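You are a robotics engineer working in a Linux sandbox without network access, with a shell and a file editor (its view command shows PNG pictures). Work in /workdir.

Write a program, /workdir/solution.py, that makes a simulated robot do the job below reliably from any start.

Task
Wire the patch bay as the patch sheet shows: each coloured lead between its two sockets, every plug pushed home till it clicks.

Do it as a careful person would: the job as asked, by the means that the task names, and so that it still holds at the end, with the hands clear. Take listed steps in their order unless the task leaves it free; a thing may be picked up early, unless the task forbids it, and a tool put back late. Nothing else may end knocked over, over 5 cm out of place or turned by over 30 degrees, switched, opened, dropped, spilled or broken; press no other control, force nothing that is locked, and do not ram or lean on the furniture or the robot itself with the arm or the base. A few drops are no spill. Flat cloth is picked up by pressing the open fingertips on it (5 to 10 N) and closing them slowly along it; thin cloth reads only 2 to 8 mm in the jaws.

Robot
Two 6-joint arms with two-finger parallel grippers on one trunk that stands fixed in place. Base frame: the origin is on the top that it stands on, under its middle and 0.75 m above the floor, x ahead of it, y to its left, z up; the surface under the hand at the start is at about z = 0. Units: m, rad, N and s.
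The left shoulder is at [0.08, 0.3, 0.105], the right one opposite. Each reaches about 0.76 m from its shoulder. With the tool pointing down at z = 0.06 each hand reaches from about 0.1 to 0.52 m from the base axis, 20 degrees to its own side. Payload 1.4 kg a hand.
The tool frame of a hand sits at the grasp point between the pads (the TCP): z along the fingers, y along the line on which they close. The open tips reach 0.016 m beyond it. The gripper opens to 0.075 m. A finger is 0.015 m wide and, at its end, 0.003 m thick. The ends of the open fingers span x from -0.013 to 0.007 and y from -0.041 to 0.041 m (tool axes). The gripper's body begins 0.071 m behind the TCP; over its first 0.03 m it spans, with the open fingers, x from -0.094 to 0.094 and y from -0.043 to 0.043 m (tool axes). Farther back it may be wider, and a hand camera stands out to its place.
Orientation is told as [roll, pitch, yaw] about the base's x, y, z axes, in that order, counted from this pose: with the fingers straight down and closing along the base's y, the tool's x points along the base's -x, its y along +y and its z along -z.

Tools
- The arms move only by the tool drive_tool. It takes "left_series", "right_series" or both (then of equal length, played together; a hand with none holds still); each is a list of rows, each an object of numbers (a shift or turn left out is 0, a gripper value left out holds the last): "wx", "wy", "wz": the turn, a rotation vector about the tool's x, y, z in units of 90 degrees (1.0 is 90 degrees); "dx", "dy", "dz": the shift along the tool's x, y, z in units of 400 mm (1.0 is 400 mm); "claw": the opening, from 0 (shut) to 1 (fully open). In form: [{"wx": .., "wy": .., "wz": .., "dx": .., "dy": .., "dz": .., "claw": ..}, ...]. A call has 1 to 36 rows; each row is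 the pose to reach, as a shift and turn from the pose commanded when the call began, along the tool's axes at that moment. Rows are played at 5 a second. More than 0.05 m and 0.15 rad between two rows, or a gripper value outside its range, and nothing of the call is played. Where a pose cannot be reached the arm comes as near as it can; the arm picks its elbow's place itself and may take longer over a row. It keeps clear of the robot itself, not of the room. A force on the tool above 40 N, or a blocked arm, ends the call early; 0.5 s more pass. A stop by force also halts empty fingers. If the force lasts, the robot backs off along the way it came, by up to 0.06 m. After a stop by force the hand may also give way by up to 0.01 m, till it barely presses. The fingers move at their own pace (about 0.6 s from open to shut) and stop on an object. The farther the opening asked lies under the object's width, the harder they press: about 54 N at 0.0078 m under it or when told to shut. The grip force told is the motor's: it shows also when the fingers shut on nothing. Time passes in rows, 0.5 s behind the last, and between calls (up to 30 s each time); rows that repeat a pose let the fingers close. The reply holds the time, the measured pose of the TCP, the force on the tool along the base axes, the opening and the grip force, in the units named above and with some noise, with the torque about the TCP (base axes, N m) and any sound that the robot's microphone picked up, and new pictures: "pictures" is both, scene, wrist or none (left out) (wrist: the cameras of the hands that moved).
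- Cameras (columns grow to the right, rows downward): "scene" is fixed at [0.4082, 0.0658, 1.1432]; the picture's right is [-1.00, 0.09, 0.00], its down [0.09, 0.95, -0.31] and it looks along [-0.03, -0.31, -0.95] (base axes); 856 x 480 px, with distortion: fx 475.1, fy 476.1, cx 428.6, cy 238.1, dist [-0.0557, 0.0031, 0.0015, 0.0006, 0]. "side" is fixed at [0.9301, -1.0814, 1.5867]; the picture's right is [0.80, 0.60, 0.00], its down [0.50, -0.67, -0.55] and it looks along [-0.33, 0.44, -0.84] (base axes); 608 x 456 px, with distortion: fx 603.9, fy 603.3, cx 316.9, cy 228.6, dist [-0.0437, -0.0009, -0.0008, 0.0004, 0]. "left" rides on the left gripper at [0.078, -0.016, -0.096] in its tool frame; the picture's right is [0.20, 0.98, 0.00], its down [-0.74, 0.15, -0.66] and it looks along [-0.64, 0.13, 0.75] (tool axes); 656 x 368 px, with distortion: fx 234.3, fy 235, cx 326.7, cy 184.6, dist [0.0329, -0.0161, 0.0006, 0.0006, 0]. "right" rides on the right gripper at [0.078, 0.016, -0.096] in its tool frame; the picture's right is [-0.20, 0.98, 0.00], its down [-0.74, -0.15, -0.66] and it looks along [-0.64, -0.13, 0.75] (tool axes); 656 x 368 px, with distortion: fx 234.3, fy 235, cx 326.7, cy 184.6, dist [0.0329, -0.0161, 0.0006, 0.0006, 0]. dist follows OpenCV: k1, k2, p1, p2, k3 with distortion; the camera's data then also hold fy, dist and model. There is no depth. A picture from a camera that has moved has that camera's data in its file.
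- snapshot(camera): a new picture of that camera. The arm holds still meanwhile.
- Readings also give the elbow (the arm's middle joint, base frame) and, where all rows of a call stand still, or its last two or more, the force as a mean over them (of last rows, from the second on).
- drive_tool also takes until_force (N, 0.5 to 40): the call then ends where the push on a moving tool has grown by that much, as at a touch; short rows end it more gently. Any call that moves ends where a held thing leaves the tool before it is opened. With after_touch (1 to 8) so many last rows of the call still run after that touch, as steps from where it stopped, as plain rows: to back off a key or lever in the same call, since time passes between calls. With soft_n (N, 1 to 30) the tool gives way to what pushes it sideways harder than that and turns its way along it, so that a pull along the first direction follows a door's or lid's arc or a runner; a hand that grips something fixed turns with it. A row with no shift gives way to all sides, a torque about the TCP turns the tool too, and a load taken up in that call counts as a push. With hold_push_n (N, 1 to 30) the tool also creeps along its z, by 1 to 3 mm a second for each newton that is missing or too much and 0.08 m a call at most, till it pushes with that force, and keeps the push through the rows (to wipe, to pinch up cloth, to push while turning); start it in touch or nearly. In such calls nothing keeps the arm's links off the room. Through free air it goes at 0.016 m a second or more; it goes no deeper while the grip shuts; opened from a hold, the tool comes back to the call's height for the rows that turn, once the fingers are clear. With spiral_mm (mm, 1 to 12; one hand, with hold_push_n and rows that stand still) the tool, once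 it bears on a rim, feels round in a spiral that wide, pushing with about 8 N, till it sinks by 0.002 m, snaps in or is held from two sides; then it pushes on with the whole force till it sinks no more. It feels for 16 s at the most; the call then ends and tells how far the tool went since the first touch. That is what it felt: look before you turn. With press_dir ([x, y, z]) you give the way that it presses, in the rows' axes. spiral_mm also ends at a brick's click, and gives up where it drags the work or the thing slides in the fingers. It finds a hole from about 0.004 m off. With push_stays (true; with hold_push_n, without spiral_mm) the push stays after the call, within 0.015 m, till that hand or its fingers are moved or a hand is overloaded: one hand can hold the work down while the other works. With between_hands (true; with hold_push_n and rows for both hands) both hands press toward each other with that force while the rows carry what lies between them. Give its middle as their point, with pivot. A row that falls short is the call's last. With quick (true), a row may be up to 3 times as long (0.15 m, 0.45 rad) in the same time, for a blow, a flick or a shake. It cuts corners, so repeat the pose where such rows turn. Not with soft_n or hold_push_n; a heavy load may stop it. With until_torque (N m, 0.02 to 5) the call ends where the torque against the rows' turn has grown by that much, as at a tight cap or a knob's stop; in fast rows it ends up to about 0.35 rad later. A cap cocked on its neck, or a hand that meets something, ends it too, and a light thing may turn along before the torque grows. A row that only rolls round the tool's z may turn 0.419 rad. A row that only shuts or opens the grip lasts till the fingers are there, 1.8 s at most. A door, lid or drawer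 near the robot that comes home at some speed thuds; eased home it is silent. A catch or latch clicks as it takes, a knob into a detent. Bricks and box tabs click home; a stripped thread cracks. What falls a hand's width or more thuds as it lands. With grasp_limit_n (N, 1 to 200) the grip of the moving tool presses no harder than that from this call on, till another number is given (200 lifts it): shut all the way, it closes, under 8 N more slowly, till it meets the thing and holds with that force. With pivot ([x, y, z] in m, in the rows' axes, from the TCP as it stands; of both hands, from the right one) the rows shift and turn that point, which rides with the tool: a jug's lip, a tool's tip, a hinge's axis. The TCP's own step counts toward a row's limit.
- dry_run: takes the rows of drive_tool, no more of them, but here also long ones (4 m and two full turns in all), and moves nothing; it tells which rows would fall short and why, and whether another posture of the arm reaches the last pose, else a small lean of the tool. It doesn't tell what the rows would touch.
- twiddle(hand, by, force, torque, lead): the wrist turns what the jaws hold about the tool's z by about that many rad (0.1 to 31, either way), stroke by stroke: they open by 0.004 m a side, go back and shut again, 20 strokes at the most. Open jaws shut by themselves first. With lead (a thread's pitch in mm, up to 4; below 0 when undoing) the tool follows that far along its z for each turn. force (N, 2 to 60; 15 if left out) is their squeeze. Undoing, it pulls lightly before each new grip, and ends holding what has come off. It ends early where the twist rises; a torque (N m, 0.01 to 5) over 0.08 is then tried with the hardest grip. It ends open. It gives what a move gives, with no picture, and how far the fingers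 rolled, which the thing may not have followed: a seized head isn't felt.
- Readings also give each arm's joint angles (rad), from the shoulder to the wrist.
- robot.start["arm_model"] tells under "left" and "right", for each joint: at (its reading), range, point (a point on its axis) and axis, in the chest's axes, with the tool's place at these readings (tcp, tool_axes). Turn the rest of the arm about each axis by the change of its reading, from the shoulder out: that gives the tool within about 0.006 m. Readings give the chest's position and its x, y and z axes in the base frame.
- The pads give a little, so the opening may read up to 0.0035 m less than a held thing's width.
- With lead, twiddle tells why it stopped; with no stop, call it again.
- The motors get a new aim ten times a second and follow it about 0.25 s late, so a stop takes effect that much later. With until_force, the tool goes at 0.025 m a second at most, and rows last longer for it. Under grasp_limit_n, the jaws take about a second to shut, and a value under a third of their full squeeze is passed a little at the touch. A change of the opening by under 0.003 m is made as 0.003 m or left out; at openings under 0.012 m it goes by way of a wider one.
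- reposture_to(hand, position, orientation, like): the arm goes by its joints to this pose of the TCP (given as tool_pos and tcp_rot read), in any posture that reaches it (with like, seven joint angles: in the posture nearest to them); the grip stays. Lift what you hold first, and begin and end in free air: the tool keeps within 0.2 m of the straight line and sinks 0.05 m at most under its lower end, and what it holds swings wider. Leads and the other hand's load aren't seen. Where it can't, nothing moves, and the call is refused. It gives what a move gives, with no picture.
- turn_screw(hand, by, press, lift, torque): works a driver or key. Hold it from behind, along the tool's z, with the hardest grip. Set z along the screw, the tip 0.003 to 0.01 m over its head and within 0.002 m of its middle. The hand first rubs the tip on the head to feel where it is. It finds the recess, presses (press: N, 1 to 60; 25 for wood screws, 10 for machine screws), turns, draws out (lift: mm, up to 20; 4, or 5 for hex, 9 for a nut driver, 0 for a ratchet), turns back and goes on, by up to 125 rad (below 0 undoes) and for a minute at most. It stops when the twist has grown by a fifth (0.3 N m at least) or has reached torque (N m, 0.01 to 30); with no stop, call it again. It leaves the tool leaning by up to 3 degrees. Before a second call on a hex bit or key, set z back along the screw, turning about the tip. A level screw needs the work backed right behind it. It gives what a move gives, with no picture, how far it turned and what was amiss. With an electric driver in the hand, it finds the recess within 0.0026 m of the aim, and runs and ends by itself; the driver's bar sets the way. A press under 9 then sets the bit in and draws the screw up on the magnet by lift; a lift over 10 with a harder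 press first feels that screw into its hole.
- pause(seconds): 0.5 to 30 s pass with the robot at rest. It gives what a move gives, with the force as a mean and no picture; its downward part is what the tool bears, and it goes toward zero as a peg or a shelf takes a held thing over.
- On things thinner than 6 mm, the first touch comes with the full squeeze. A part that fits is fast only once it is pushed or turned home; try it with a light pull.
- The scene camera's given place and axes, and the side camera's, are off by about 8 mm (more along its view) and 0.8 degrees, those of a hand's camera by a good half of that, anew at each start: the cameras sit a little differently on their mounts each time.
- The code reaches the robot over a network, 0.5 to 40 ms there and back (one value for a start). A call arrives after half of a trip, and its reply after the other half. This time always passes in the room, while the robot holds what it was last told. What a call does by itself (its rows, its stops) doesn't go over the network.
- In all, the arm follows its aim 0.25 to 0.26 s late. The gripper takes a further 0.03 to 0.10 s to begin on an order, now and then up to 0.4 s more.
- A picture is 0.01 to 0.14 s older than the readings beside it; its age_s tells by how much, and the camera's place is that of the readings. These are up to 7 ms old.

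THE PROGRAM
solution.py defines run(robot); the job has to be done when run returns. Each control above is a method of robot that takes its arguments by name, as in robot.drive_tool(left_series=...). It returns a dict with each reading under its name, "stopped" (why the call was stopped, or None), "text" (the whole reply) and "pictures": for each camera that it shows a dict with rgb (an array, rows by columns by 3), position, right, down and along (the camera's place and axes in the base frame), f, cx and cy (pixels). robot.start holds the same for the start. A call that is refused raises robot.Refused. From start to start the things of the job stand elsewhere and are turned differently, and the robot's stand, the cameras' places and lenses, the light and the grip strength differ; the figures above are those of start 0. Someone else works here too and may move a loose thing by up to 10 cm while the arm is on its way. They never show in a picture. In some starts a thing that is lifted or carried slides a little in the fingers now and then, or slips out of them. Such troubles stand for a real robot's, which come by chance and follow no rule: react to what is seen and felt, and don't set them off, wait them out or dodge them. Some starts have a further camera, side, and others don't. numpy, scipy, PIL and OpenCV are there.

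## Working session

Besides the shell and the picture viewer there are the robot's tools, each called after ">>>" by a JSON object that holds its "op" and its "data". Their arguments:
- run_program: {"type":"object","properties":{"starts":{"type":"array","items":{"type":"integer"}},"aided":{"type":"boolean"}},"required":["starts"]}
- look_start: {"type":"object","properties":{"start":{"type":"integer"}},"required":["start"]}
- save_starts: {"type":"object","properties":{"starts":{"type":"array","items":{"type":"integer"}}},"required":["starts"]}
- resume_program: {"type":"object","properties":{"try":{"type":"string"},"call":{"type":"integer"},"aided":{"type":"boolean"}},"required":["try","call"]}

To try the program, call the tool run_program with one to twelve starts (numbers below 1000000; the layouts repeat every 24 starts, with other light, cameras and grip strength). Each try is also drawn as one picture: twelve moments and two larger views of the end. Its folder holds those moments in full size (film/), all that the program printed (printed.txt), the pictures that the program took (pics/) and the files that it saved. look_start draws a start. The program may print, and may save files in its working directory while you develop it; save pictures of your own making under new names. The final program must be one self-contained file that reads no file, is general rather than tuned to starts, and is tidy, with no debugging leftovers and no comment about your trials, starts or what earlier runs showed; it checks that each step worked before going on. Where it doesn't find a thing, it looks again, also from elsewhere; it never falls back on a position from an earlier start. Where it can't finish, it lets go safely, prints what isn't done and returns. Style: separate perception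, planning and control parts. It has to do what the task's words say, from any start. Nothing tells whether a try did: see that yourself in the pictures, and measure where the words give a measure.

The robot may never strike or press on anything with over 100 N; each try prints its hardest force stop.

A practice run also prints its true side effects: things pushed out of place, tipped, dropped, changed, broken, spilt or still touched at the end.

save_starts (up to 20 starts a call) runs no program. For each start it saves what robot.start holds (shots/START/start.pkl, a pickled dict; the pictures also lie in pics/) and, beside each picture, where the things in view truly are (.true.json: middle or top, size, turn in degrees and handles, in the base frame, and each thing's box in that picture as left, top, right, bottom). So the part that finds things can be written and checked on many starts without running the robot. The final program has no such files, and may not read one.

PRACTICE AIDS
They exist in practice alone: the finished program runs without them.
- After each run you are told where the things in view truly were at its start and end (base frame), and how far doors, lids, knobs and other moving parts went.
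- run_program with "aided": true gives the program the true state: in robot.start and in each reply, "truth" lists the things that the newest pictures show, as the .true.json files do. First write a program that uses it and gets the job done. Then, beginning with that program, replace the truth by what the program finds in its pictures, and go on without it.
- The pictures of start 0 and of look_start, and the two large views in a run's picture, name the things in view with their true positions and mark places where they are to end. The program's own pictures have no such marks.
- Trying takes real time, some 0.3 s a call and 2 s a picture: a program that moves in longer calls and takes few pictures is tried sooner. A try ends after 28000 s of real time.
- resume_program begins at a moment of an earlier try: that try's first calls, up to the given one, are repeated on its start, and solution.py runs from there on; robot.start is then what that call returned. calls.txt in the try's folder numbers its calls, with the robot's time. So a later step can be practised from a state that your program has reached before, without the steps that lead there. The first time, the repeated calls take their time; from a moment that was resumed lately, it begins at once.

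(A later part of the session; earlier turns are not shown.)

View /workdir/v/a.png

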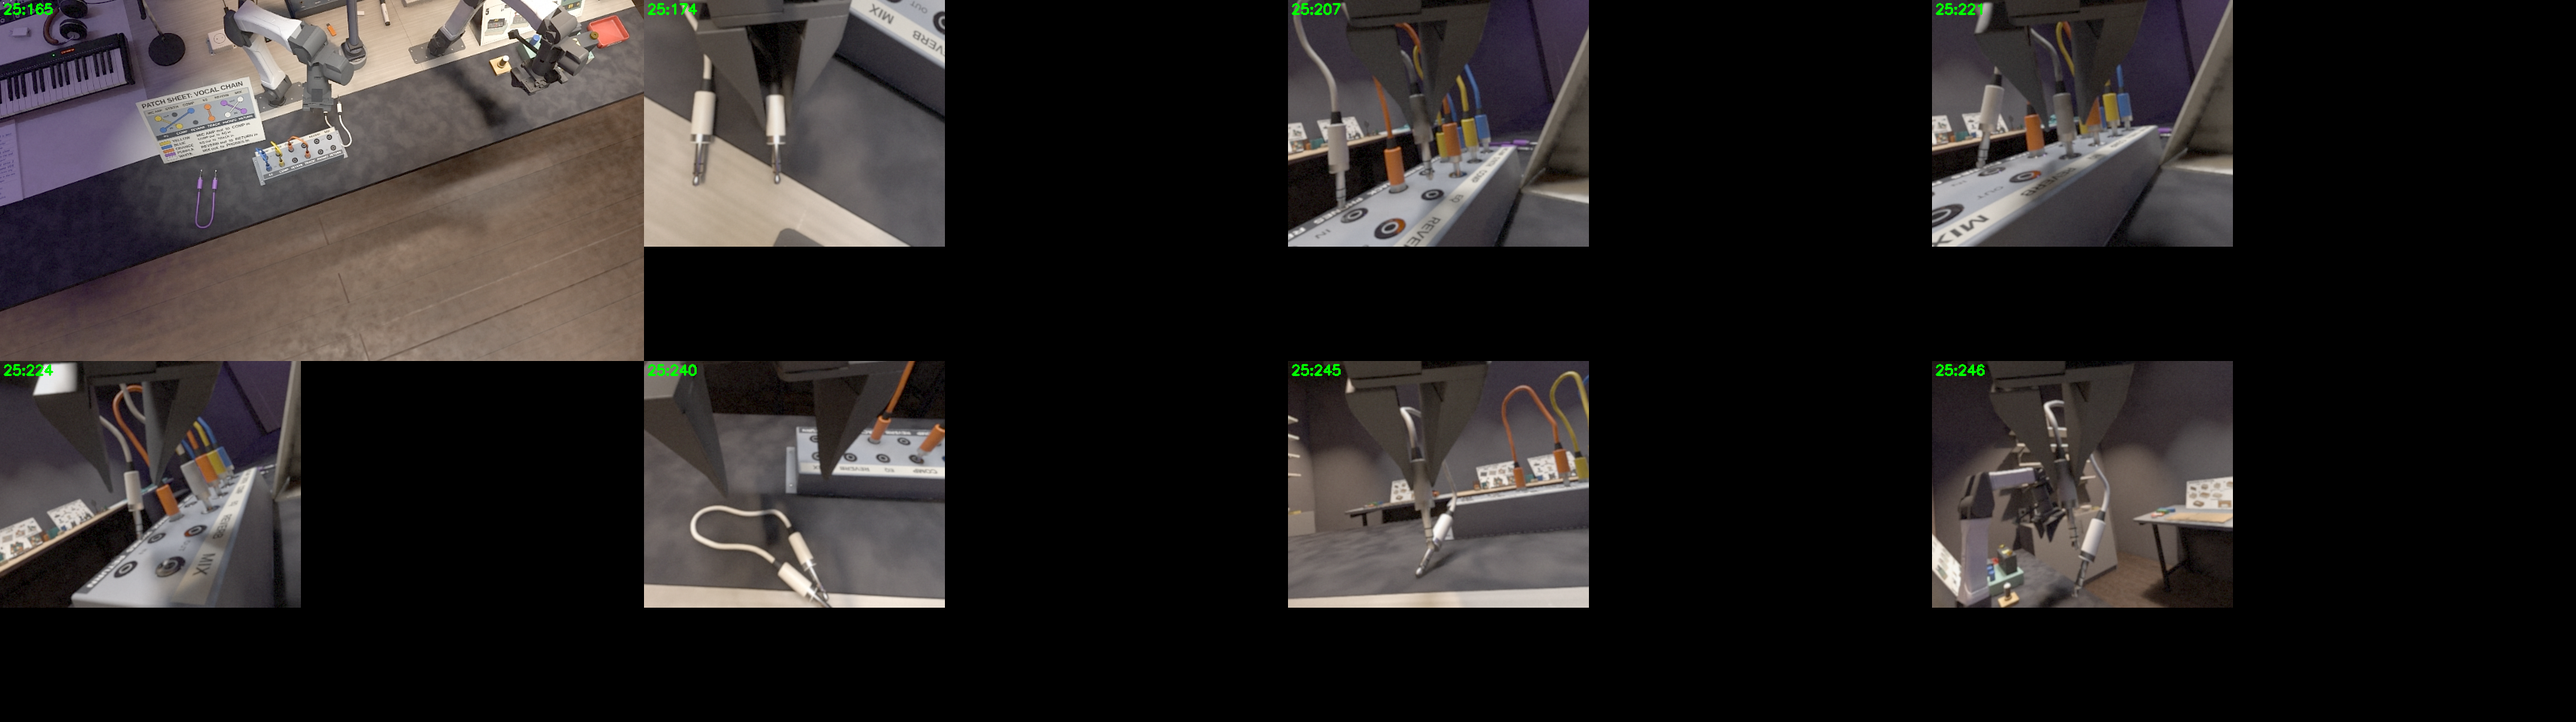

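```bash
cd /workdir && wc -l src/*.py && cat build.py && cat src/90_job.py
```

```text
   168 src/10_geometry.py
   104 src/20_bay.py
   296 src/30_plugs.py
    35 src/32_clutter.py
    72 src/35_sheet.py
   140 src/50_arm.py
    83 src/55_room.py
   181 src/60_table.py
    93 src/65_wiring.py
   118 src/70_hand.py
   156 src/75_scout.py
   167 src/80_picker.py
   225 src/85_fitter.py
   153 src/90_job.py
  1991 total
import glob,sys
src=''.join(open(f).read() for f in sorted(glob.glob('/workdir/src/[0-9]*.py')))
open('/workdir/core.py','w').write(src.rstrip()+'\n')
if len(sys.argv)>1:
    open('/workdir/solution.py','w').write((src+''.join(open('/workdir/'+f).read()+'\n' for f in sys.argv[1:] if f!='final')).rstrip()+'\n')
import ast,builtins
t=ast.parse(open('/workdir/solution.py').read());defs=set(dir(builtins))
for n in ast.walk(t):
    if isinstance(n,ast.Name) and not isinstance(n.ctx,ast.Load): defs.add(n.id)
    elif isinstance(n,(ast.FunctionDef,ast.ClassDef)): defs.add(n.name)
    elif isinstance(n,ast.arg): defs.add(n.arg)
    elif isinstance(n,ast.alias): defs.add((n.asname or n.name).split('.')[0])
    elif isinstance(n,ast.ExceptHandler) and n.name: defs.add(n.name)
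print('undefined:',sorted({n.id for n in ast.walk(t) if isinstance(n,ast.Name) and n.id not in defs}))
# =============================================================================
# The job
# =============================================================================

class Job:
    """Surveys the scene, plans the wiring and carries it out step by step."""

    MOST_SETBACKS = 3

    def __init__(self, robot):
        self.robot = robot
        self.hand = Hand(robot, "right")
        self.scout = Scout(robot, self.hand)
        self.setbacks, self.left_out = Counter(), set()

    def survey(self):
        hand, scout = self.hand, self.scout
        idle = Hand(self.robot, "left")
        idle.move(Pose(idle.pose.p + [-0.05, 0.11, 0.09], attitude(0, 10)))
        hand.move(Pose([max(hand.pose.p[0], 0.31), hand.pose.p[1], 0.14], attitude(0, 5)))
        bay = scout.calibrate(scout.find_bay())
        stand, self.wiring = scout.read_sheet(bay)
        self.room = Room(bay, stand, hand.arm.points[0])
        self.picker = Picker(hand, self.room, scout)
        self.fitter = Fitter(hand, self.room)

    def advance(self):
        """Try the next step. Tells whether there is any use in going on."""
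        step = next_step(self.wiring, self.fitter.filled, self.fitter.home, self.left_out)
        if step is None:
            return False
        verb, colour, sockets = step
        try:
            getattr(self, verb)(colour, *sockets)
        except (Trouble, self.robot.Refused) as trouble:
            print(f"Setback: {trouble}")
            self.let_go()
            self.setbacks[colour] += 1
            if self.setbacks[colour] >= self.MOST_SETBACKS:
                self.left_out.add(colour)
                return colour not in self.fitter.filled.values()
        return True

    def let_go(self):
        """Open the fingers and rise."""
        self.let_go_at = self.hand.pose.to_world(PAD)
        self.hand.move(claw=WIDE, rest=1, grasp_limit_n=200)
        if self.room.gaps(self.let_go_at) < 0.06 and BAY_HEIGHT < self.let_go_at[2]:
            self.fitter.back_off()
            self.fitter.leave()
        else:
            self.picker.let_go()

    def heading_at(self, place):
        return best_heading(self.room, place, [n for n in self.fitter.filled if norm((self.room.holes[n] - place)[:2]) > 0.01])

    def come_behind(self, place):
        heading = self.heading_at(place)
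        above = place * [1, 1, 0] - 0.036 * ahead(heading) + 0.22 * UP
        travel(self.hand, self.room, stance_near(self.hand.arm, self.room, PAD, above, heading, 40.0), claw=WIDE)
        return heading

    def bring(self, colour, near, far):
        """Take a lead from the table and set both its plugs into sockets."""
        tried = Counter()
        for _ in range(3):
            held, side = self.picker.take(colour, tried)
            if self.set_in(colour, held, side, near, far):
                return
            self.picker.lay_down()
        raise Trouble(f"the {colour} lead would not stand on the bay")

    def set_in(self, colour, held, side, near, far):
        """Seat the held plug, with its partner standing by; then take and seat that. After a failure the lead hangs again."""
        hand, fitter = self.hand, self.fitter
        anchor, beside = (near, near + ROW + 1)[::side]
        heading = self.heading_at(self.room.holes[anchor])
        for tries in (3, 1):
            held, free = fitter.land(colour, held, anchor, heading, side, tries)
            if plug := free and fitter.seat(colour, held, anchor, heading):
                fitter.back_off()
                if held := self.take_free(colour, free, anchor, heading):
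                    self.finish(colour, held, far if side == 1 and upright_tilt(held) < 56 else beside)
                    return True
                held = self.unplug(colour, anchor, plug, heading)
            hand.move(*hoisting(hand, self.room, held), step=0.035, calm=True)
        return False

    def retrieve(self, colour, anchor):
        """Seat the free plug of a lead that has its other end in a socket, in the nearest socket of the other row."""
        holes = self.room.holes
        spot = holes[anchor] + STANDING_APART * unit((self.let_go_at - holes[anchor]) * [1, 1, 0])
        held = self.take_free(colour, Plug.through(spot, TIP, -UP), anchor, self.come_behind(spot))
        if held is None:
            raise Trouble(f"the free {colour} plug could not be taken")
        goals = [number for number in self.fitter.empty() if number // ROW != anchor // ROW]
        self.finish(colour, held, min(goals, key=lambda number: norm(holes[number] - self.hand.pose.to_world(held.tip))))

    def shift(self, colour, start, goal):
        """Move a plug from one socket to another in its row."""
        hole = self.room.holes[start]
        held = self.unplug(colour, start, loose_in(hole), self.come_behind(hole))
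        self.finish(colour, held, goal, way_round(self.room, start, goal, self.fitter.filled))

    def press(self, colour, number):
        """Push home a plug that sits in its socket."""
        fitter, hole = self.fitter, self.room.holes[number]
        pressed = fitter.press(colour, number, loose_in(hole), self.come_behind(hole))
        fitter.leave()
        if not pressed:
            raise Trouble(f"a {colour} plug would not go home")

    def take_free(self, colour, plug, anchor, heading):
        """Take and lift the plug that stands on the bay beside its seated partner. Gives it in the tool's frame, or None."""
        fitter, hole = self.fitter, self.room.holes[anchor]
        held = fitter.take_upright(colour, plug, heading, lambda view: fitter.find_standing(view, colour, plug.tip, 0.02, hole))
        if held is not None:
            fitter.draw_out(colour, held)
        return held

    def unplug(self, colour, number, plug, heading):
        """Take a plug out of its socket. Gives it in the tool's frame."""
        fitter, hole = self.fitter, self.room.holes[number]
        for _ in range(2):
            held = fitter.take_upright(colour, plug, heading, lambda view: seated_plug([view], colour, hole))
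            if held is not None:
                fitter.draw_out(colour, held)
                del fitter.filled[number]
                return held
        raise Trouble(f"the {colour} plug could not be taken out of its socket")

    def finish(self, colour, held, number, way=()):
        """Carry the held plug along the way to a socket, and press it home if it is to stay there."""
        fitter, way = self.fitter, [*way, self.room.holes[number] + 0.015 * UP]
        heading = self.heading_at(way[-1])
        self.hand.move(*(fitter.upright(held, place, self.heading_at(place)) for place in way), step=0.015, angle_step=0.1)
        plug = fitter.seat(colour, held, number, heading)
        if plug is None:
            raise Trouble(f"the {colour} plug would not go into its socket")
        fitter.withdraw(number)
        if number in self.wiring[colour]:
            fitter.press(colour, number, plug, heading)
        fitter.leave()

    def inspect(self):
        """Look over the bay from the robot's side, and strike off the plugs that are seen not to be home."""
        hand, fitter, views = self.hand, self.fitter, []
        for pose in lookouts(hand.arm, self.room):
            travel(hand, self.room, pose, claw=1)
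            views.append(fitter.look(rest=0))
        return views
```

```bash
cd /workdir && cat src/55_room.py src/60_table.py
```

```text
# =============================================================================
# Planning: what the hand has to keep clear of
# =============================================================================

PAD = np.array([-0.004, 0.0, 0.012])
FINGERTIP = np.array([-0.003, 0.0, 0.016])
CORNER = np.array([-0.094, 0.0, -0.071])
ARCH_TOP = 0.22


def ahead(heading_deg):
    angle = np.radians(heading_deg)
    return np.stack([np.cos(angle), np.sin(angle), np.zeros_like(angle)], -1)


def heading_of(vector):
    return np.degrees(np.arctan2(vector[..., 1], vector[..., 0]))


def stance_of(pose):
    """Heading and tilt of the tool, in degrees."""
    heading = heading_of(np.cross(pose.R[:, 1], UP))
    return heading, np.degrees(np.arctan2(pose.R[:, 2] @ ahead(heading), -pose.R[2, 2]))


def tool_at(point, place, heading, tilt):
    """The tool pose(s) with that heading and tilt that bring a point of the tool to the place."""
    return Pose.placing(point, place, attitude(heading, tilt))


def hand_spheres(width):
    """Centres and radii of spheres along the edges of the fingers, the palm and the camera, in the tool's frame."""
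    spheres = [(x, side * (width / 2 + 0.003 + 0.022 * part), 0.016 - 0.087 * part, 0.0)
               for part in np.linspace(0, 1, 6) for side in (-1, 1)
               for x in np.linspace(0.007, -0.013 - 0.082 * part, 2 + round(2 * part))]
    spheres += [(x, y, z, 0.0) for x in (-0.095, -0.05, 0.0) for y in (-0.043, 0.0, 0.043) for z in (-0.071, -0.101)]
    spheres += [(0.085, 0.016, -0.105, 0.028), (0.04, 0.008, -0.115, 0.025), (0.0, 0.0, -0.13, 0.04), (0.0, 0.0, -0.19, 0.04)]
    spheres = np.array(spheres)
    return spheres[:, :3], spheres[:, 3]


def blank_out_hand(view, width):
    """Mark the fingers and the palm in a view of the hand's own camera."""
    points, radii = hand_spheres(width)
    finger = (radii == 0) & (points[:, 2] > -0.075)
    for part in (finger & (points[:, 1] > 0), finger & (points[:, 1] < 0), (radii == 0) & (points[:, 2] < -0.07)):
        view.blank_out(view.tool.to_world(np.vstack([points[part], points[part] * [1, 0, 1] + np.sign(points[part] * [0, 1, 0]) * (width / 2 - 0.002)])))


class Room:
    """The bay, the sheet's stand and the robot's own trunk and shoulder."""

    def __init__(self, bay, stand, shoulder):
        self.bay, self.stand, self.shoulder = bay, stand, shoulder
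        self.holes = bay.to_world(SOCKETS)

    def gaps(self, points, headroom=0.0):
        """How far points are from the nearest of these things; headroom makes the bay that much taller."""
        own = self.bay.to_own(points)
        beyond = np.concatenate([abs(own[..., :2]) - BAY_HALF, own[..., 2:] - headroom], -1)
        bay = norm(np.maximum(beyond, 0)) + np.minimum(beyond.max(axis=-1), 0)
        own = self.stand.to_own(points)
        beyond = np.stack([own[..., 0] * np.cos(CARD_LEAN) + own[..., 2] * np.sin(CARD_LEAN), -own[..., 0] - STAND_DEPTH,
                           abs(own[..., 1]) - CARD_HALF_WIDTH, own[..., 2] - CARD_LENGTH * np.cos(CARD_LEAN)], -1)
        stand = norm(np.maximum(beyond, 0)) + np.minimum(beyond.max(axis=-1), 0)
        shoulder = np.maximum(norm(points[..., :2] - self.shoulder[:2]) - 0.06, points[..., 2] - 0.135)
        return np.minimum.reduce([bay, stand, shoulder, norm(points[..., :2]) - 0.088])

    def clearance(self, poses, width=0.03, headroom=0.0):
        """How far the hand is from the nearest of these things at the pose(s)."""
        centres, radii = hand_spheres(width)
        return (self.gaps(poses.to_world(centres), headroom) - radii).min(axis=-1)

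    def blank_out(self, view):
        """Mark the bay and the sheet in a view as no place for a lead that lies on the table."""
        box = grid_of([-1, 1], [-1, 1], [-1, 0]) * np.append(BAY_HALF - 0.002, BAY_HEIGHT)
        card = grid_of([0.005, CARD_LENGTH], [-CARD_HALF_WIDTH, CARD_HALF_WIDTH], [0])
        foot = grid_of([-1, 1], [-1, 1], [-1]) * np.append(BAY_HALF + [0.0, BAY_FOOT], BAY_HEIGHT - 0.002)
        view.blank_out(self.bay.to_world(box))
        view.blank_out(self.bay.to_world(foot))
        view.blank_out((self.stand @ CARD_FACE).to_world(card))


# =============================================================================
# Planning: moves over the table
# =============================================================================

GRIP_PLACE = -0.015
CABLE_PLACES = (-0.06, -0.085)
STEEP = -34.0


class Grasp(namedtuple("Grasp", "plug place aside heading tilt")):
    """How to take a lying lead: at which place along the plug's axis, how far to its left, and with which stance."""

    @property
    def spot(self):
        return self.plug.at(self.place) + self.aside * np.cross(self.plug.axis, UP)


def on_table(place, heading, tilt):
    """Tool pose(s) with the pads over the place and the fingertips just on the table."""
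    pose = tool_at(PAD, place, heading, tilt)
    lowest = pose.to_world([[-0.011, 0, 0.016], [0.005, 0, 0.016]])[..., 2].min(axis=-1)
    return pose.shifted(-lowest[..., None] * UP)


def wrapped(degrees):
    return (degrees + 180) % 360 - 180


def sides_of(plugs):
    """For each plug of a lead, the side to which its cable bends, seen from its tip: 1 left, -1 right."""
    if len(plugs) < 2:
        return [1]
    apart = (plugs[1].at(-0.09) - plugs[0].at(-0.09)) @ np.cross(plugs[0].axis, UP)
    return [1, -1] if apart > 0 else [-1, 1]


def finger_marks(places, along, aside=0.0, steep=True):
    """Points of the table that the fingers sweep when they close, that far left of the places, on things that lie along so."""
    lengthwise = [-0.008, 0.002, 0.012, 0.022] if steep else [-0.008, -0.002, 0.004, 0.01]
    ahead_by, left_by = grid_of(lengthwise, np.append(np.linspace(-0.008, aside - 0.016, 3), np.linspace(0.008, aside + 0.016, 3))).T[..., None]
    return places[..., None, :] + ahead_by * along[..., None, :] + left_by * np.cross(UP, along)[..., None, :]


def lead_marks(places, along, side):
    """Points of the table under a lead in its shape of rest, given where one plug is taken and its partner's side."""
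    legs = grid_of(np.arange(-0.045, 0.11, 0.012), [0.0, PLUG_SPACING])
    bend = [(0.108 + 0.024 * np.sin(angle), 0.024 * (1 - np.cos(angle))) for angle in np.linspace(0, np.pi, 7)]
    ahead_by, aside = np.vstack([legs, bend]).T[..., None]
    return places[..., None, :] + ahead_by * along[..., None, :] + side * aside * np.cross(UP, along)[..., None, :]


class TablePlanner:
    """Finds reachable, clear poses to look at a lead, take a plug, drag it, and stand it up.

    A plug can be set into a socket only if it was taken steeply, from beyond its cable end. The wrist
    allows that near the shoulder alone, so a lead that lies farther out is first dragged to a stage there.
    """

    def __init__(self, arm, room):
        self.arm, self.room = arm, room
        spots = grid_of(room.bay.p[0] + np.arange(-0.13, 0.061, 0.019), room.bay.p[1] + np.arange(-0.38, 0.381, 0.019),
                        [0.0], np.arange(-70, 71, 10.0))
        spots = spots[room.gaps(spots[:, :3]) > 0.035]
        spots = spots[self.feasible(on_table(spots[:, :3], spots[:, 3], STEEP), 0.012, 0.075)]
        self.stages = spots[room.gaps(spots[:, :3] - 0.055 * ahead(spots[:, 3])) > 0.012]

    def feasible(self, poses, gap, margin=0.05):
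        good = self.room.clearance(poses) > gap
        if good.any():
            good[good] = self.arm.reaches(poses[good], margin)
        return good

    def first_feasible(self, paths, gap, margin=0.05):
        """The number of the first of the paths whose poses are all feasible, or None."""
        for start in range(0, len(paths.p), 60):
            good = self.feasible(paths[start:start + 60], gap, margin).all(axis=-1)
            if good.any():
                return start + int(good.argmax())
        return None

    def viewpoint(self, target, heading):
        """A pose from which the hand's camera sees the target clear of the fingers."""
        tries = grid_of(np.arange(-90, 91, 15.0), np.arange(-20, 31, 10.0), [0.015, 0.035], [-0.08, 0.0, 0.08], [0.11, 0.15, 0.2])
        costs = abs(tries[:, 0] - heading) / 40 + abs(tries[:, 1]) / 15 + abs(tries[:, 2:]) @ [30, 15, 25]
        tries = tries[np.argsort(costs)]
        R = attitude(tries[:, 0], tries[:, 1])
        poses = Pose(target - (R @ tries[:, 2:, None])[..., 0], R)
        best = self.first_feasible(poses[:, None], 0.02)
        return None if best is None else poses[best]

    def steepest(self, place, heading, least):
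        """The pose with the pads at the place that is tilted back as far as the wrist allows."""
        poses = tool_at(PAD, place, heading, np.arange(least, 45.0))
        return poses[int(self.arm.reaches(poses, 0.05).argmax())]

    def grasp(self, holds, plugs, clutter, about=None):
        """The best way to take one of the holds (plug, place, handicap), with room for the fingers. None if there is none.

        Where the hand is over the plug already, about is its heading, and it has to stay near that.
        """
        grasps, costs = [], []
        for (plug, place, handicap), aside, steep in product(holds, (0.0, -0.0035, 0.0035, -0.007, 0.007), (True, False)):
            marks = finger_marks(plug.at(place), -plug.axis, aside, steep)
            gaps = np.min([clutter.gaps(marks)] + [other.gaps(marks, -0.07) - 0.005 for other in plugs if other is not plug], axis=0)
            burden = handicap + 2000 * abs(aside) + 300 * np.mean(gaps < 0.0005) ** 0.3 + 25 * np.mean(gaps < 0.005) ** 0.3
            for skew, tilt in product((0, -9, 9, 180), (STEEP, STEEP + 1.5, STEEP + 3, -22) if steep else (-10, 0, 15, 30)):
                heading = wrapped(heading_of(-plug.axis) + skew)
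                if about is None or abs(wrapped(heading - about)) < 50:
                    grasps.append(Grasp(plug, place, aside, heading, tilt))
                    costs.append(burden + abs(skew) + 0.4 * (tilt - STEEP) + 15 * (tilt > STEEP + 3))
        if not grasps:
            return None
        grasps = [grasps[index] for index in np.argsort(costs, kind="stable")]
        poses = on_table(*map(np.array, zip(*[(grasp.spot, grasp.heading, grasp.tilt) for grasp in grasps])))
        best = self.first_feasible(poses[:, None], *((0.005, 0.05) if about is None else (0.002, 0.04)))
        return None if best is None else grasps[best]

    def drag(self, pose, plug, side, clutter, least):
        """Poses that drag the lead in the jaws to a stage, or that at least turn it toward one."""
        start, place = pose.to_world(PAD) * [1, 1, 0], plug.at(GRIP_PLACE) * [1, 1, 0]
        heading, tilt = stance_of(pose)
        spots, along = self.stages[:, :3], ahead(self.stages[:, 3])
        swing = wrapped(self.stages[:, 3] - heading_of(-plug.axis))
        parts = np.linspace(0, 1, 7)[1:]
        marks, beside = lead_marks(spots, along, side), side * PLUG_SPACING * np.cross(UP, along)
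        trails = place + parts[:, None] * (spots - place)[:, None]
        trails = np.concatenate([trails, trails + beside[:, None]], axis=1)
        costs = norm(spots - place) + 0.0012 * abs(swing)
        costs += 0.2 * (costs < least) + 3 * np.maximum(0.025 - self.room.gaps(spots + beside), 0)
        costs += 15 * np.maximum(0.014 - clutter.gaps(finger_marks(spots, along)).min(axis=1), 0)
        costs += 0.25 * np.sqrt(np.mean(clutter.gaps(marks) < 0.01, axis=1)) + 0.2 * np.mean(self.room.gaps(marks) < 0, axis=1)
        costs += 0.2 * np.mean(clutter.gaps(trails) < 0.015, axis=1)
        order = np.argsort(costs)[:400]
        ends = spots[order] + (start - place) @ unit(-plug.axis * [1, 1, 0]) * along[order]
        for share in (1.0, 0.6, 0.3, 0.0):
            places = start + parts[:, None] * (ends - start)[:, None]
            paths = on_table(places, heading + share * swing[order, None] * parts, tilt)
            paths = paths[(self.room.gaps(places) > 0.008).all(axis=1)]
            best = self.first_feasible(paths, 0.002, 0.0)
            if best is not None:
                return list(paths[best])
        return None

    def raising(self, pose, held, side):
        """Poses that stand the held plug upright close over the table, so that the lead keeps its shape."""
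        heading, tilt = stance_of(pose)
        start = pose.to_world(held.tip)
        tries = grid_of(np.arange(-0.02, 0.2, 0.02), np.arange(-0.2, 0.21, 0.02), np.arange(-60, 61, 10.0))
        ends = start * [1, 1, 0] + np.column_stack([tries[:, :2], np.full(len(tries), 0.022)])
        partner = ends * [1, 1, 0] + 0.055 * ahead(tries[:, 2] + 90 * side)
        costs = norm(tries[:, :2] - [0.04, 0]) + 0.001 * abs(tries[:, 2] - heading)
        costs += 3 * np.maximum(0.04 - self.room.gaps(partner), 0) + 3 * np.maximum(ends[:, 0] - self.room.bay.p[0] - 0.08, 0)
        order = np.argsort(costs)
        parts = np.array([0.3, 0.5, 0.75, 1.0])
        paths = tool_at(held.tip, start + 0.008 * UP + parts[:, None] * (ends[order] - start)[:, None],
                        heading + parts * (tries[order, 2:] - heading), tilt + parts * (upright_tilt(held) - tilt))
        best = self.first_feasible(paths, 0.008, 0.03)
        return None if best is None else list(paths[best])


def carry_pose(arm, room, point, place, heading, tilt):
    """The reachable pose that comes nearest to having that point of the tool at the place, so turned, with no roll."""
    tries = grid_of(np.arange(0.0, 0.13, 0.015), np.arange(-100.0, 101.0, 5.0), [0.0, 5.0, 10.0])
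    tries = tries[np.argsort(abs(tries) @ [1000.0, 0.4, 2.0], kind="stable")]
    poses = tool_at(point, place + tries[:, :1] * ahead(heading_of(place - room.shoulder)), heading + tries[:, 1], tilt + tries[:, 2])
    return first_reachable(arm, poses[room.clearance(poses) > 0.005]) or poses[0]


def first_reachable(arm, poses):
    for start in range(0, len(poses.p), 100):
        good = arm.reaches(poses[start:start + 100], 0.03)
        if good.any():
            return poses[start + int(good.argmax())]
    return None


def upright_tilt(held):
    """The tool's tilt at which the plug in its jaws points straight down."""
    return np.degrees(np.arctan2(held.axis[0], held.axis[2]))
```

```bash
cd /workdir && cat src/65_wiring.py src/70_hand.py
```

```text
# =============================================================================
# Planning: the order of the work, and moves over the bay
# =============================================================================

ROW = 6


def parking_of(wiring):
    """For each colour, in the order of the work, the near socket from which its lead crosses no other."""
    return {colour: number for number, colour in enumerate(sorted(wiring, key=lambda colour: max(wiring[colour])))}


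def next_step(wiring, filled, home, left_out):
    """What to do next, as (verb, colour, sockets), or None when all is done but the leads that are left out.

    A lead can't be lowered across another one. So all leads are first set in side by side, each with one
    plug in its far socket, and then the near plugs, which the hand gets at freely, change places.
    """
    seated = Counter(filled.values())
    for number, colour in filled.items():
        if seated[colour] == 1:
            return "retrieve", colour, (number,)
    for number, colour in filled.items():
        if number in wiring[colour] and number not in home:
            return "press", colour, (number,)
        if number >= ROW and number not in wiring[colour]:
            return "shift", colour, (number, max(wiring[colour]))
    for colour, park in parking_of(wiring).items():
        if not seated[colour] and colour not in left_out:
            return "bring", colour, (park, max(wiring[colour]))
    astray = [number for number in sorted(filled, reverse=True) if number not in wiring[filled[number]]]
    spare = [number for number in range(ROW) if number not in filled]
    for number in astray:
        if min(wiring[filled[number]]) in spare:
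            return "shift", filled[number], (number, min(wiring[filled[number]]))
    return ("shift", filled[astray[0]], (astray[0], spare[0])) if astray else None


def best_heading(room, place, taken, wish=-44.0):
    """The heading from which the hand holds an upright plug at a place clear of the room and the taken sockets."""
    headings = np.arange(-62.0, -9.0, 2.0)
    clear = room.clearance(tool_at(PAD, place * [1, 1, 0] + 0.1 * UP, headings, 53.0))
    others = room.holes[list(taken)] - place
    behind, aside = -ahead(headings) @ others.T, abs(ahead(headings + 90) @ others.T)
    half_width = np.interp(behind, [-0.012, 0.05, 0.06], [0.01, 0.027, 0.045])
    apart = np.hypot(np.maximum(aside - half_width, 0), np.maximum(-behind - 0.012, 0)) - BARREL_RADIUS
    merit = np.minimum(clear, 0.015) + np.minimum(apart.min(axis=1, initial=1.0), 0.016) - 0.00015 * abs(headings - wish)
    return headings[merit.argmax()]


def leans_of(plug, heading):
    """By how many degrees a standing plug's boot leans ahead, and to the right."""
    return np.degrees([np.arctan2(-plug.axis @ ahead(heading), -plug.axis[2]), np.arcsin(plug.axis @ ahead(heading + 90))])


def can_be_taken(plug, beside, heading):
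    """Whether the fingers get at a plug that stands on the bay from behind, with another one in the socket beside it."""
    forward, sideways = leans_of(plug, heading)
    return -25 < forward < 70 and abs(sideways) < 25 + 0.2 * forward and norm((plug.at(GRIP_PLACE) - beside)[:2]) > 0.03


def grasp_pose(plug, heading):
    """The pose that takes a standing plug by its barrel from behind, with the hand as far from its cable as may be."""
    forward, sideways = leans_of(plug, heading)
    tilt = np.clip(52 - forward, min(38, 59 - forward), 56)
    R = attitude(heading, tilt)
    R = turn(np.radians(np.clip(sideways, -22, 22)) * (R @ [-np.cos(np.radians(tilt + forward)), 0, np.sin(np.radians(tilt + forward))])) @ R
    return Pose.placing(PAD - [0, 0, 0.005], plug.at(GRIP_PLACE), R)


def stance_near(arm, room, point, place, heading, tilt):
    """The reachable, clear pose that comes nearest to having that point of the tool at the place, so turned."""
    tries = grid_of(np.arange(0, 37, 4.0), np.arange(-12, 37, 4.0), np.arange(-24, 25, 3.0))
    tries = tries[np.argsort(abs(tries) @ [1.0, 0.8, 0.7], kind="stable")]
    poses = tool_at(point, place + tries[:, :1] / 1000 * ahead(heading), heading + tries[:, 1], tilt + tries[:, 2])
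    return first_reachable(arm, poses[room.clearance(poses) > 0.002]) or tool_at(point, place, heading, tilt)


def way_round(room, start, goal, taken):
    """Places for a plug's tip from over one near socket toward another, round the taken ones between them."""
    holes = room.holes[[start, goal]]
    if not any(min(start, goal) < number < max(start, goal) for number in taken):
        return []
    out = -0.032 * room.bay.R[:, 0] + 0.05 * UP
    return [holes[0] + share * (holes[1] - holes[0]) + out for share in (0.15, 0.5, 0.85)] + [holes[1] + 0.03 * UP]


def lookouts(arm, room):
    """Poses between the robot and the bay, clear of the loops, from which the hand's camera sees the plugs."""
    return [stance_near(arm, room, PAD, room.bay.to_world([-0.09, aside, height]), heading, 35.0)
            for aside, height, heading in ((-0.08, 0.13, -15.0), (0.0, 0.14, -10.0), (0.09, 0.11, -10.0))]


# =============================================================================
# Control: one hand
# =============================================================================

class Trouble(Exception):
    """A step did not work out."""


def interpolate(start, goals, step, angle_step):
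    """Poses that lead from the start through the goals in steps no longer than given."""
    poses = []
    for goal in goals:
        distance, angle = start.gap_to(goal)
        count = max(1, int(np.ceil(max(distance / step, angle / angle_step))))
        swing = rotvec_of(start.R.T @ goal.R)
        poses += [Pose(start.p + part * (goal.p - start.p), start.R @ turn(part * swing))
                  for part in np.arange(1, count + 1) / count]
        start = goal
    return poses


def calmed(path, rows=4):
    """The path averaged over one swing of a hanging plug, so that it leaves the plug still."""
    path = path[:1] * (rows - 2) + path + path[-1:] * (rows - 1)
    parts = [Pose.stack(path[i:i + rows]) for i in range(len(path) - rows + 1)]
    return [Pose(part.p.mean(axis=0), Rotation.from_matrix(part.R).mean().as_matrix()) for part in parts]


class Hand:
    """Drives one arm. Goals are true poses of the tool; the arm model turns them into commands."""

    MOST_ROWS = 36

    def __init__(self, robot, side):
        self.robot, self.side = robot, side
        self.arm = Arm(robot.start, side)
        self.reply = robot.start
        self.command = self.reading
        self.heard = ""

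    def read(self, name):
        return self.reply[f"{self.side}_{name}"]

    @property
    def angles(self):
        return np.array(self.read("joint angles"))[JOINTS]

    @property
    def reading(self):
        return Pose(self.read("tool_pos"), Rotation.from_euler("xyz", self.read("tcp_rot")).as_matrix() @ FINGERS_DOWN)

    @property
    def pose(self):
        """Where the tool truly is."""
        return self.arm.correction(self.angles) @ self.reading

    @property
    def aim(self):
        """Where the tool would truly come to rest in free air."""
        return self.arm.correction(self.angles) @ self.command

    @property
    def width(self):
        return self.read("width")

    def move(self, *goals, step=0.04, angle_step=0.13, rest=0, claw=None, calm=False, **options):
        """Go through the goals, then rest for some rows. Tells whether no stop came between."""
        path = interpolate(self.aim, goals, step, angle_step) if goals else []
        path = calmed([self.aim] + path) if calm else path
        readings = list(self.arm.reading_for(Pose.stack(path))) if path else []
        readings = interpolate(self.command, readings, 0.048, 0.145) if path else [self.command]
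        readings += readings[-1:] * rest
        pictures = options.pop("pictures", "none")
        while readings:
            part, readings = readings[:self.MOST_ROWS], readings[self.MOST_ROWS:]
            if not self.play(part, claw, pictures="none" if readings else pictures, **options):
                return False
        return True

    def play(self, readings, claw, **options):
        rows = []
        for reading in readings:
            own = self.command.inverse() @ reading
            values = np.concatenate([own.p / 0.4, rotvec_of(own.R) / (np.pi / 2)])
            rows.append(dict(zip(("dx", "dy", "dz", "wx", "wy", "wz"), values.tolist())))
            if claw is not None:
                rows[-1]["claw"] = float(claw)
        self.reply = self.robot.drive_tool(**{f"{self.side}_series": rows}, **options)
        self.heard += str(self.reply.get("heard") or "")
        short = re.search(r"row (\d+): .*?short by ([\d.]+) m and ([\d.]+) rad", self.reply["text"])
        whole = not self.reply["stopped"] and not short
        if whole:
            self.command = readings[-1]
        elif not self.reply["stopped"]:
            before, row = ([self.command] + readings)[int(short[1]) - 1:int(short[1]) + 1]
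            line = Pose.stack([before] + interpolate(before, [row], 0.0005, 0.002))
            distance, angle = line.gap_to(row)
            self.command = line[np.argmin(abs(distance - float(short[2])) + 0.1 * abs(angle - float(short[3])))]
        else:
            self.command = self.reading
        return whole

    def look(self, *goals, **options):
        """Go through the goals and take a picture at rest."""
        self.move(*goals, **{"rest": 1, **options}, pictures="wrist")
        if self.side not in self.reply["pictures"]:
            self.move(pictures="wrist")
        return self.view()

    def view(self):
        """The hand camera's picture of the last move, with the camera's true pose."""
        view = View(self.reply["pictures"][self.side])
        view.told, view.angles = view.pose, self.angles
        view.pose = self.arm.true_camera(view.angles, view.told)
        view.tool = view.reckoned = self.pose
        return view
```

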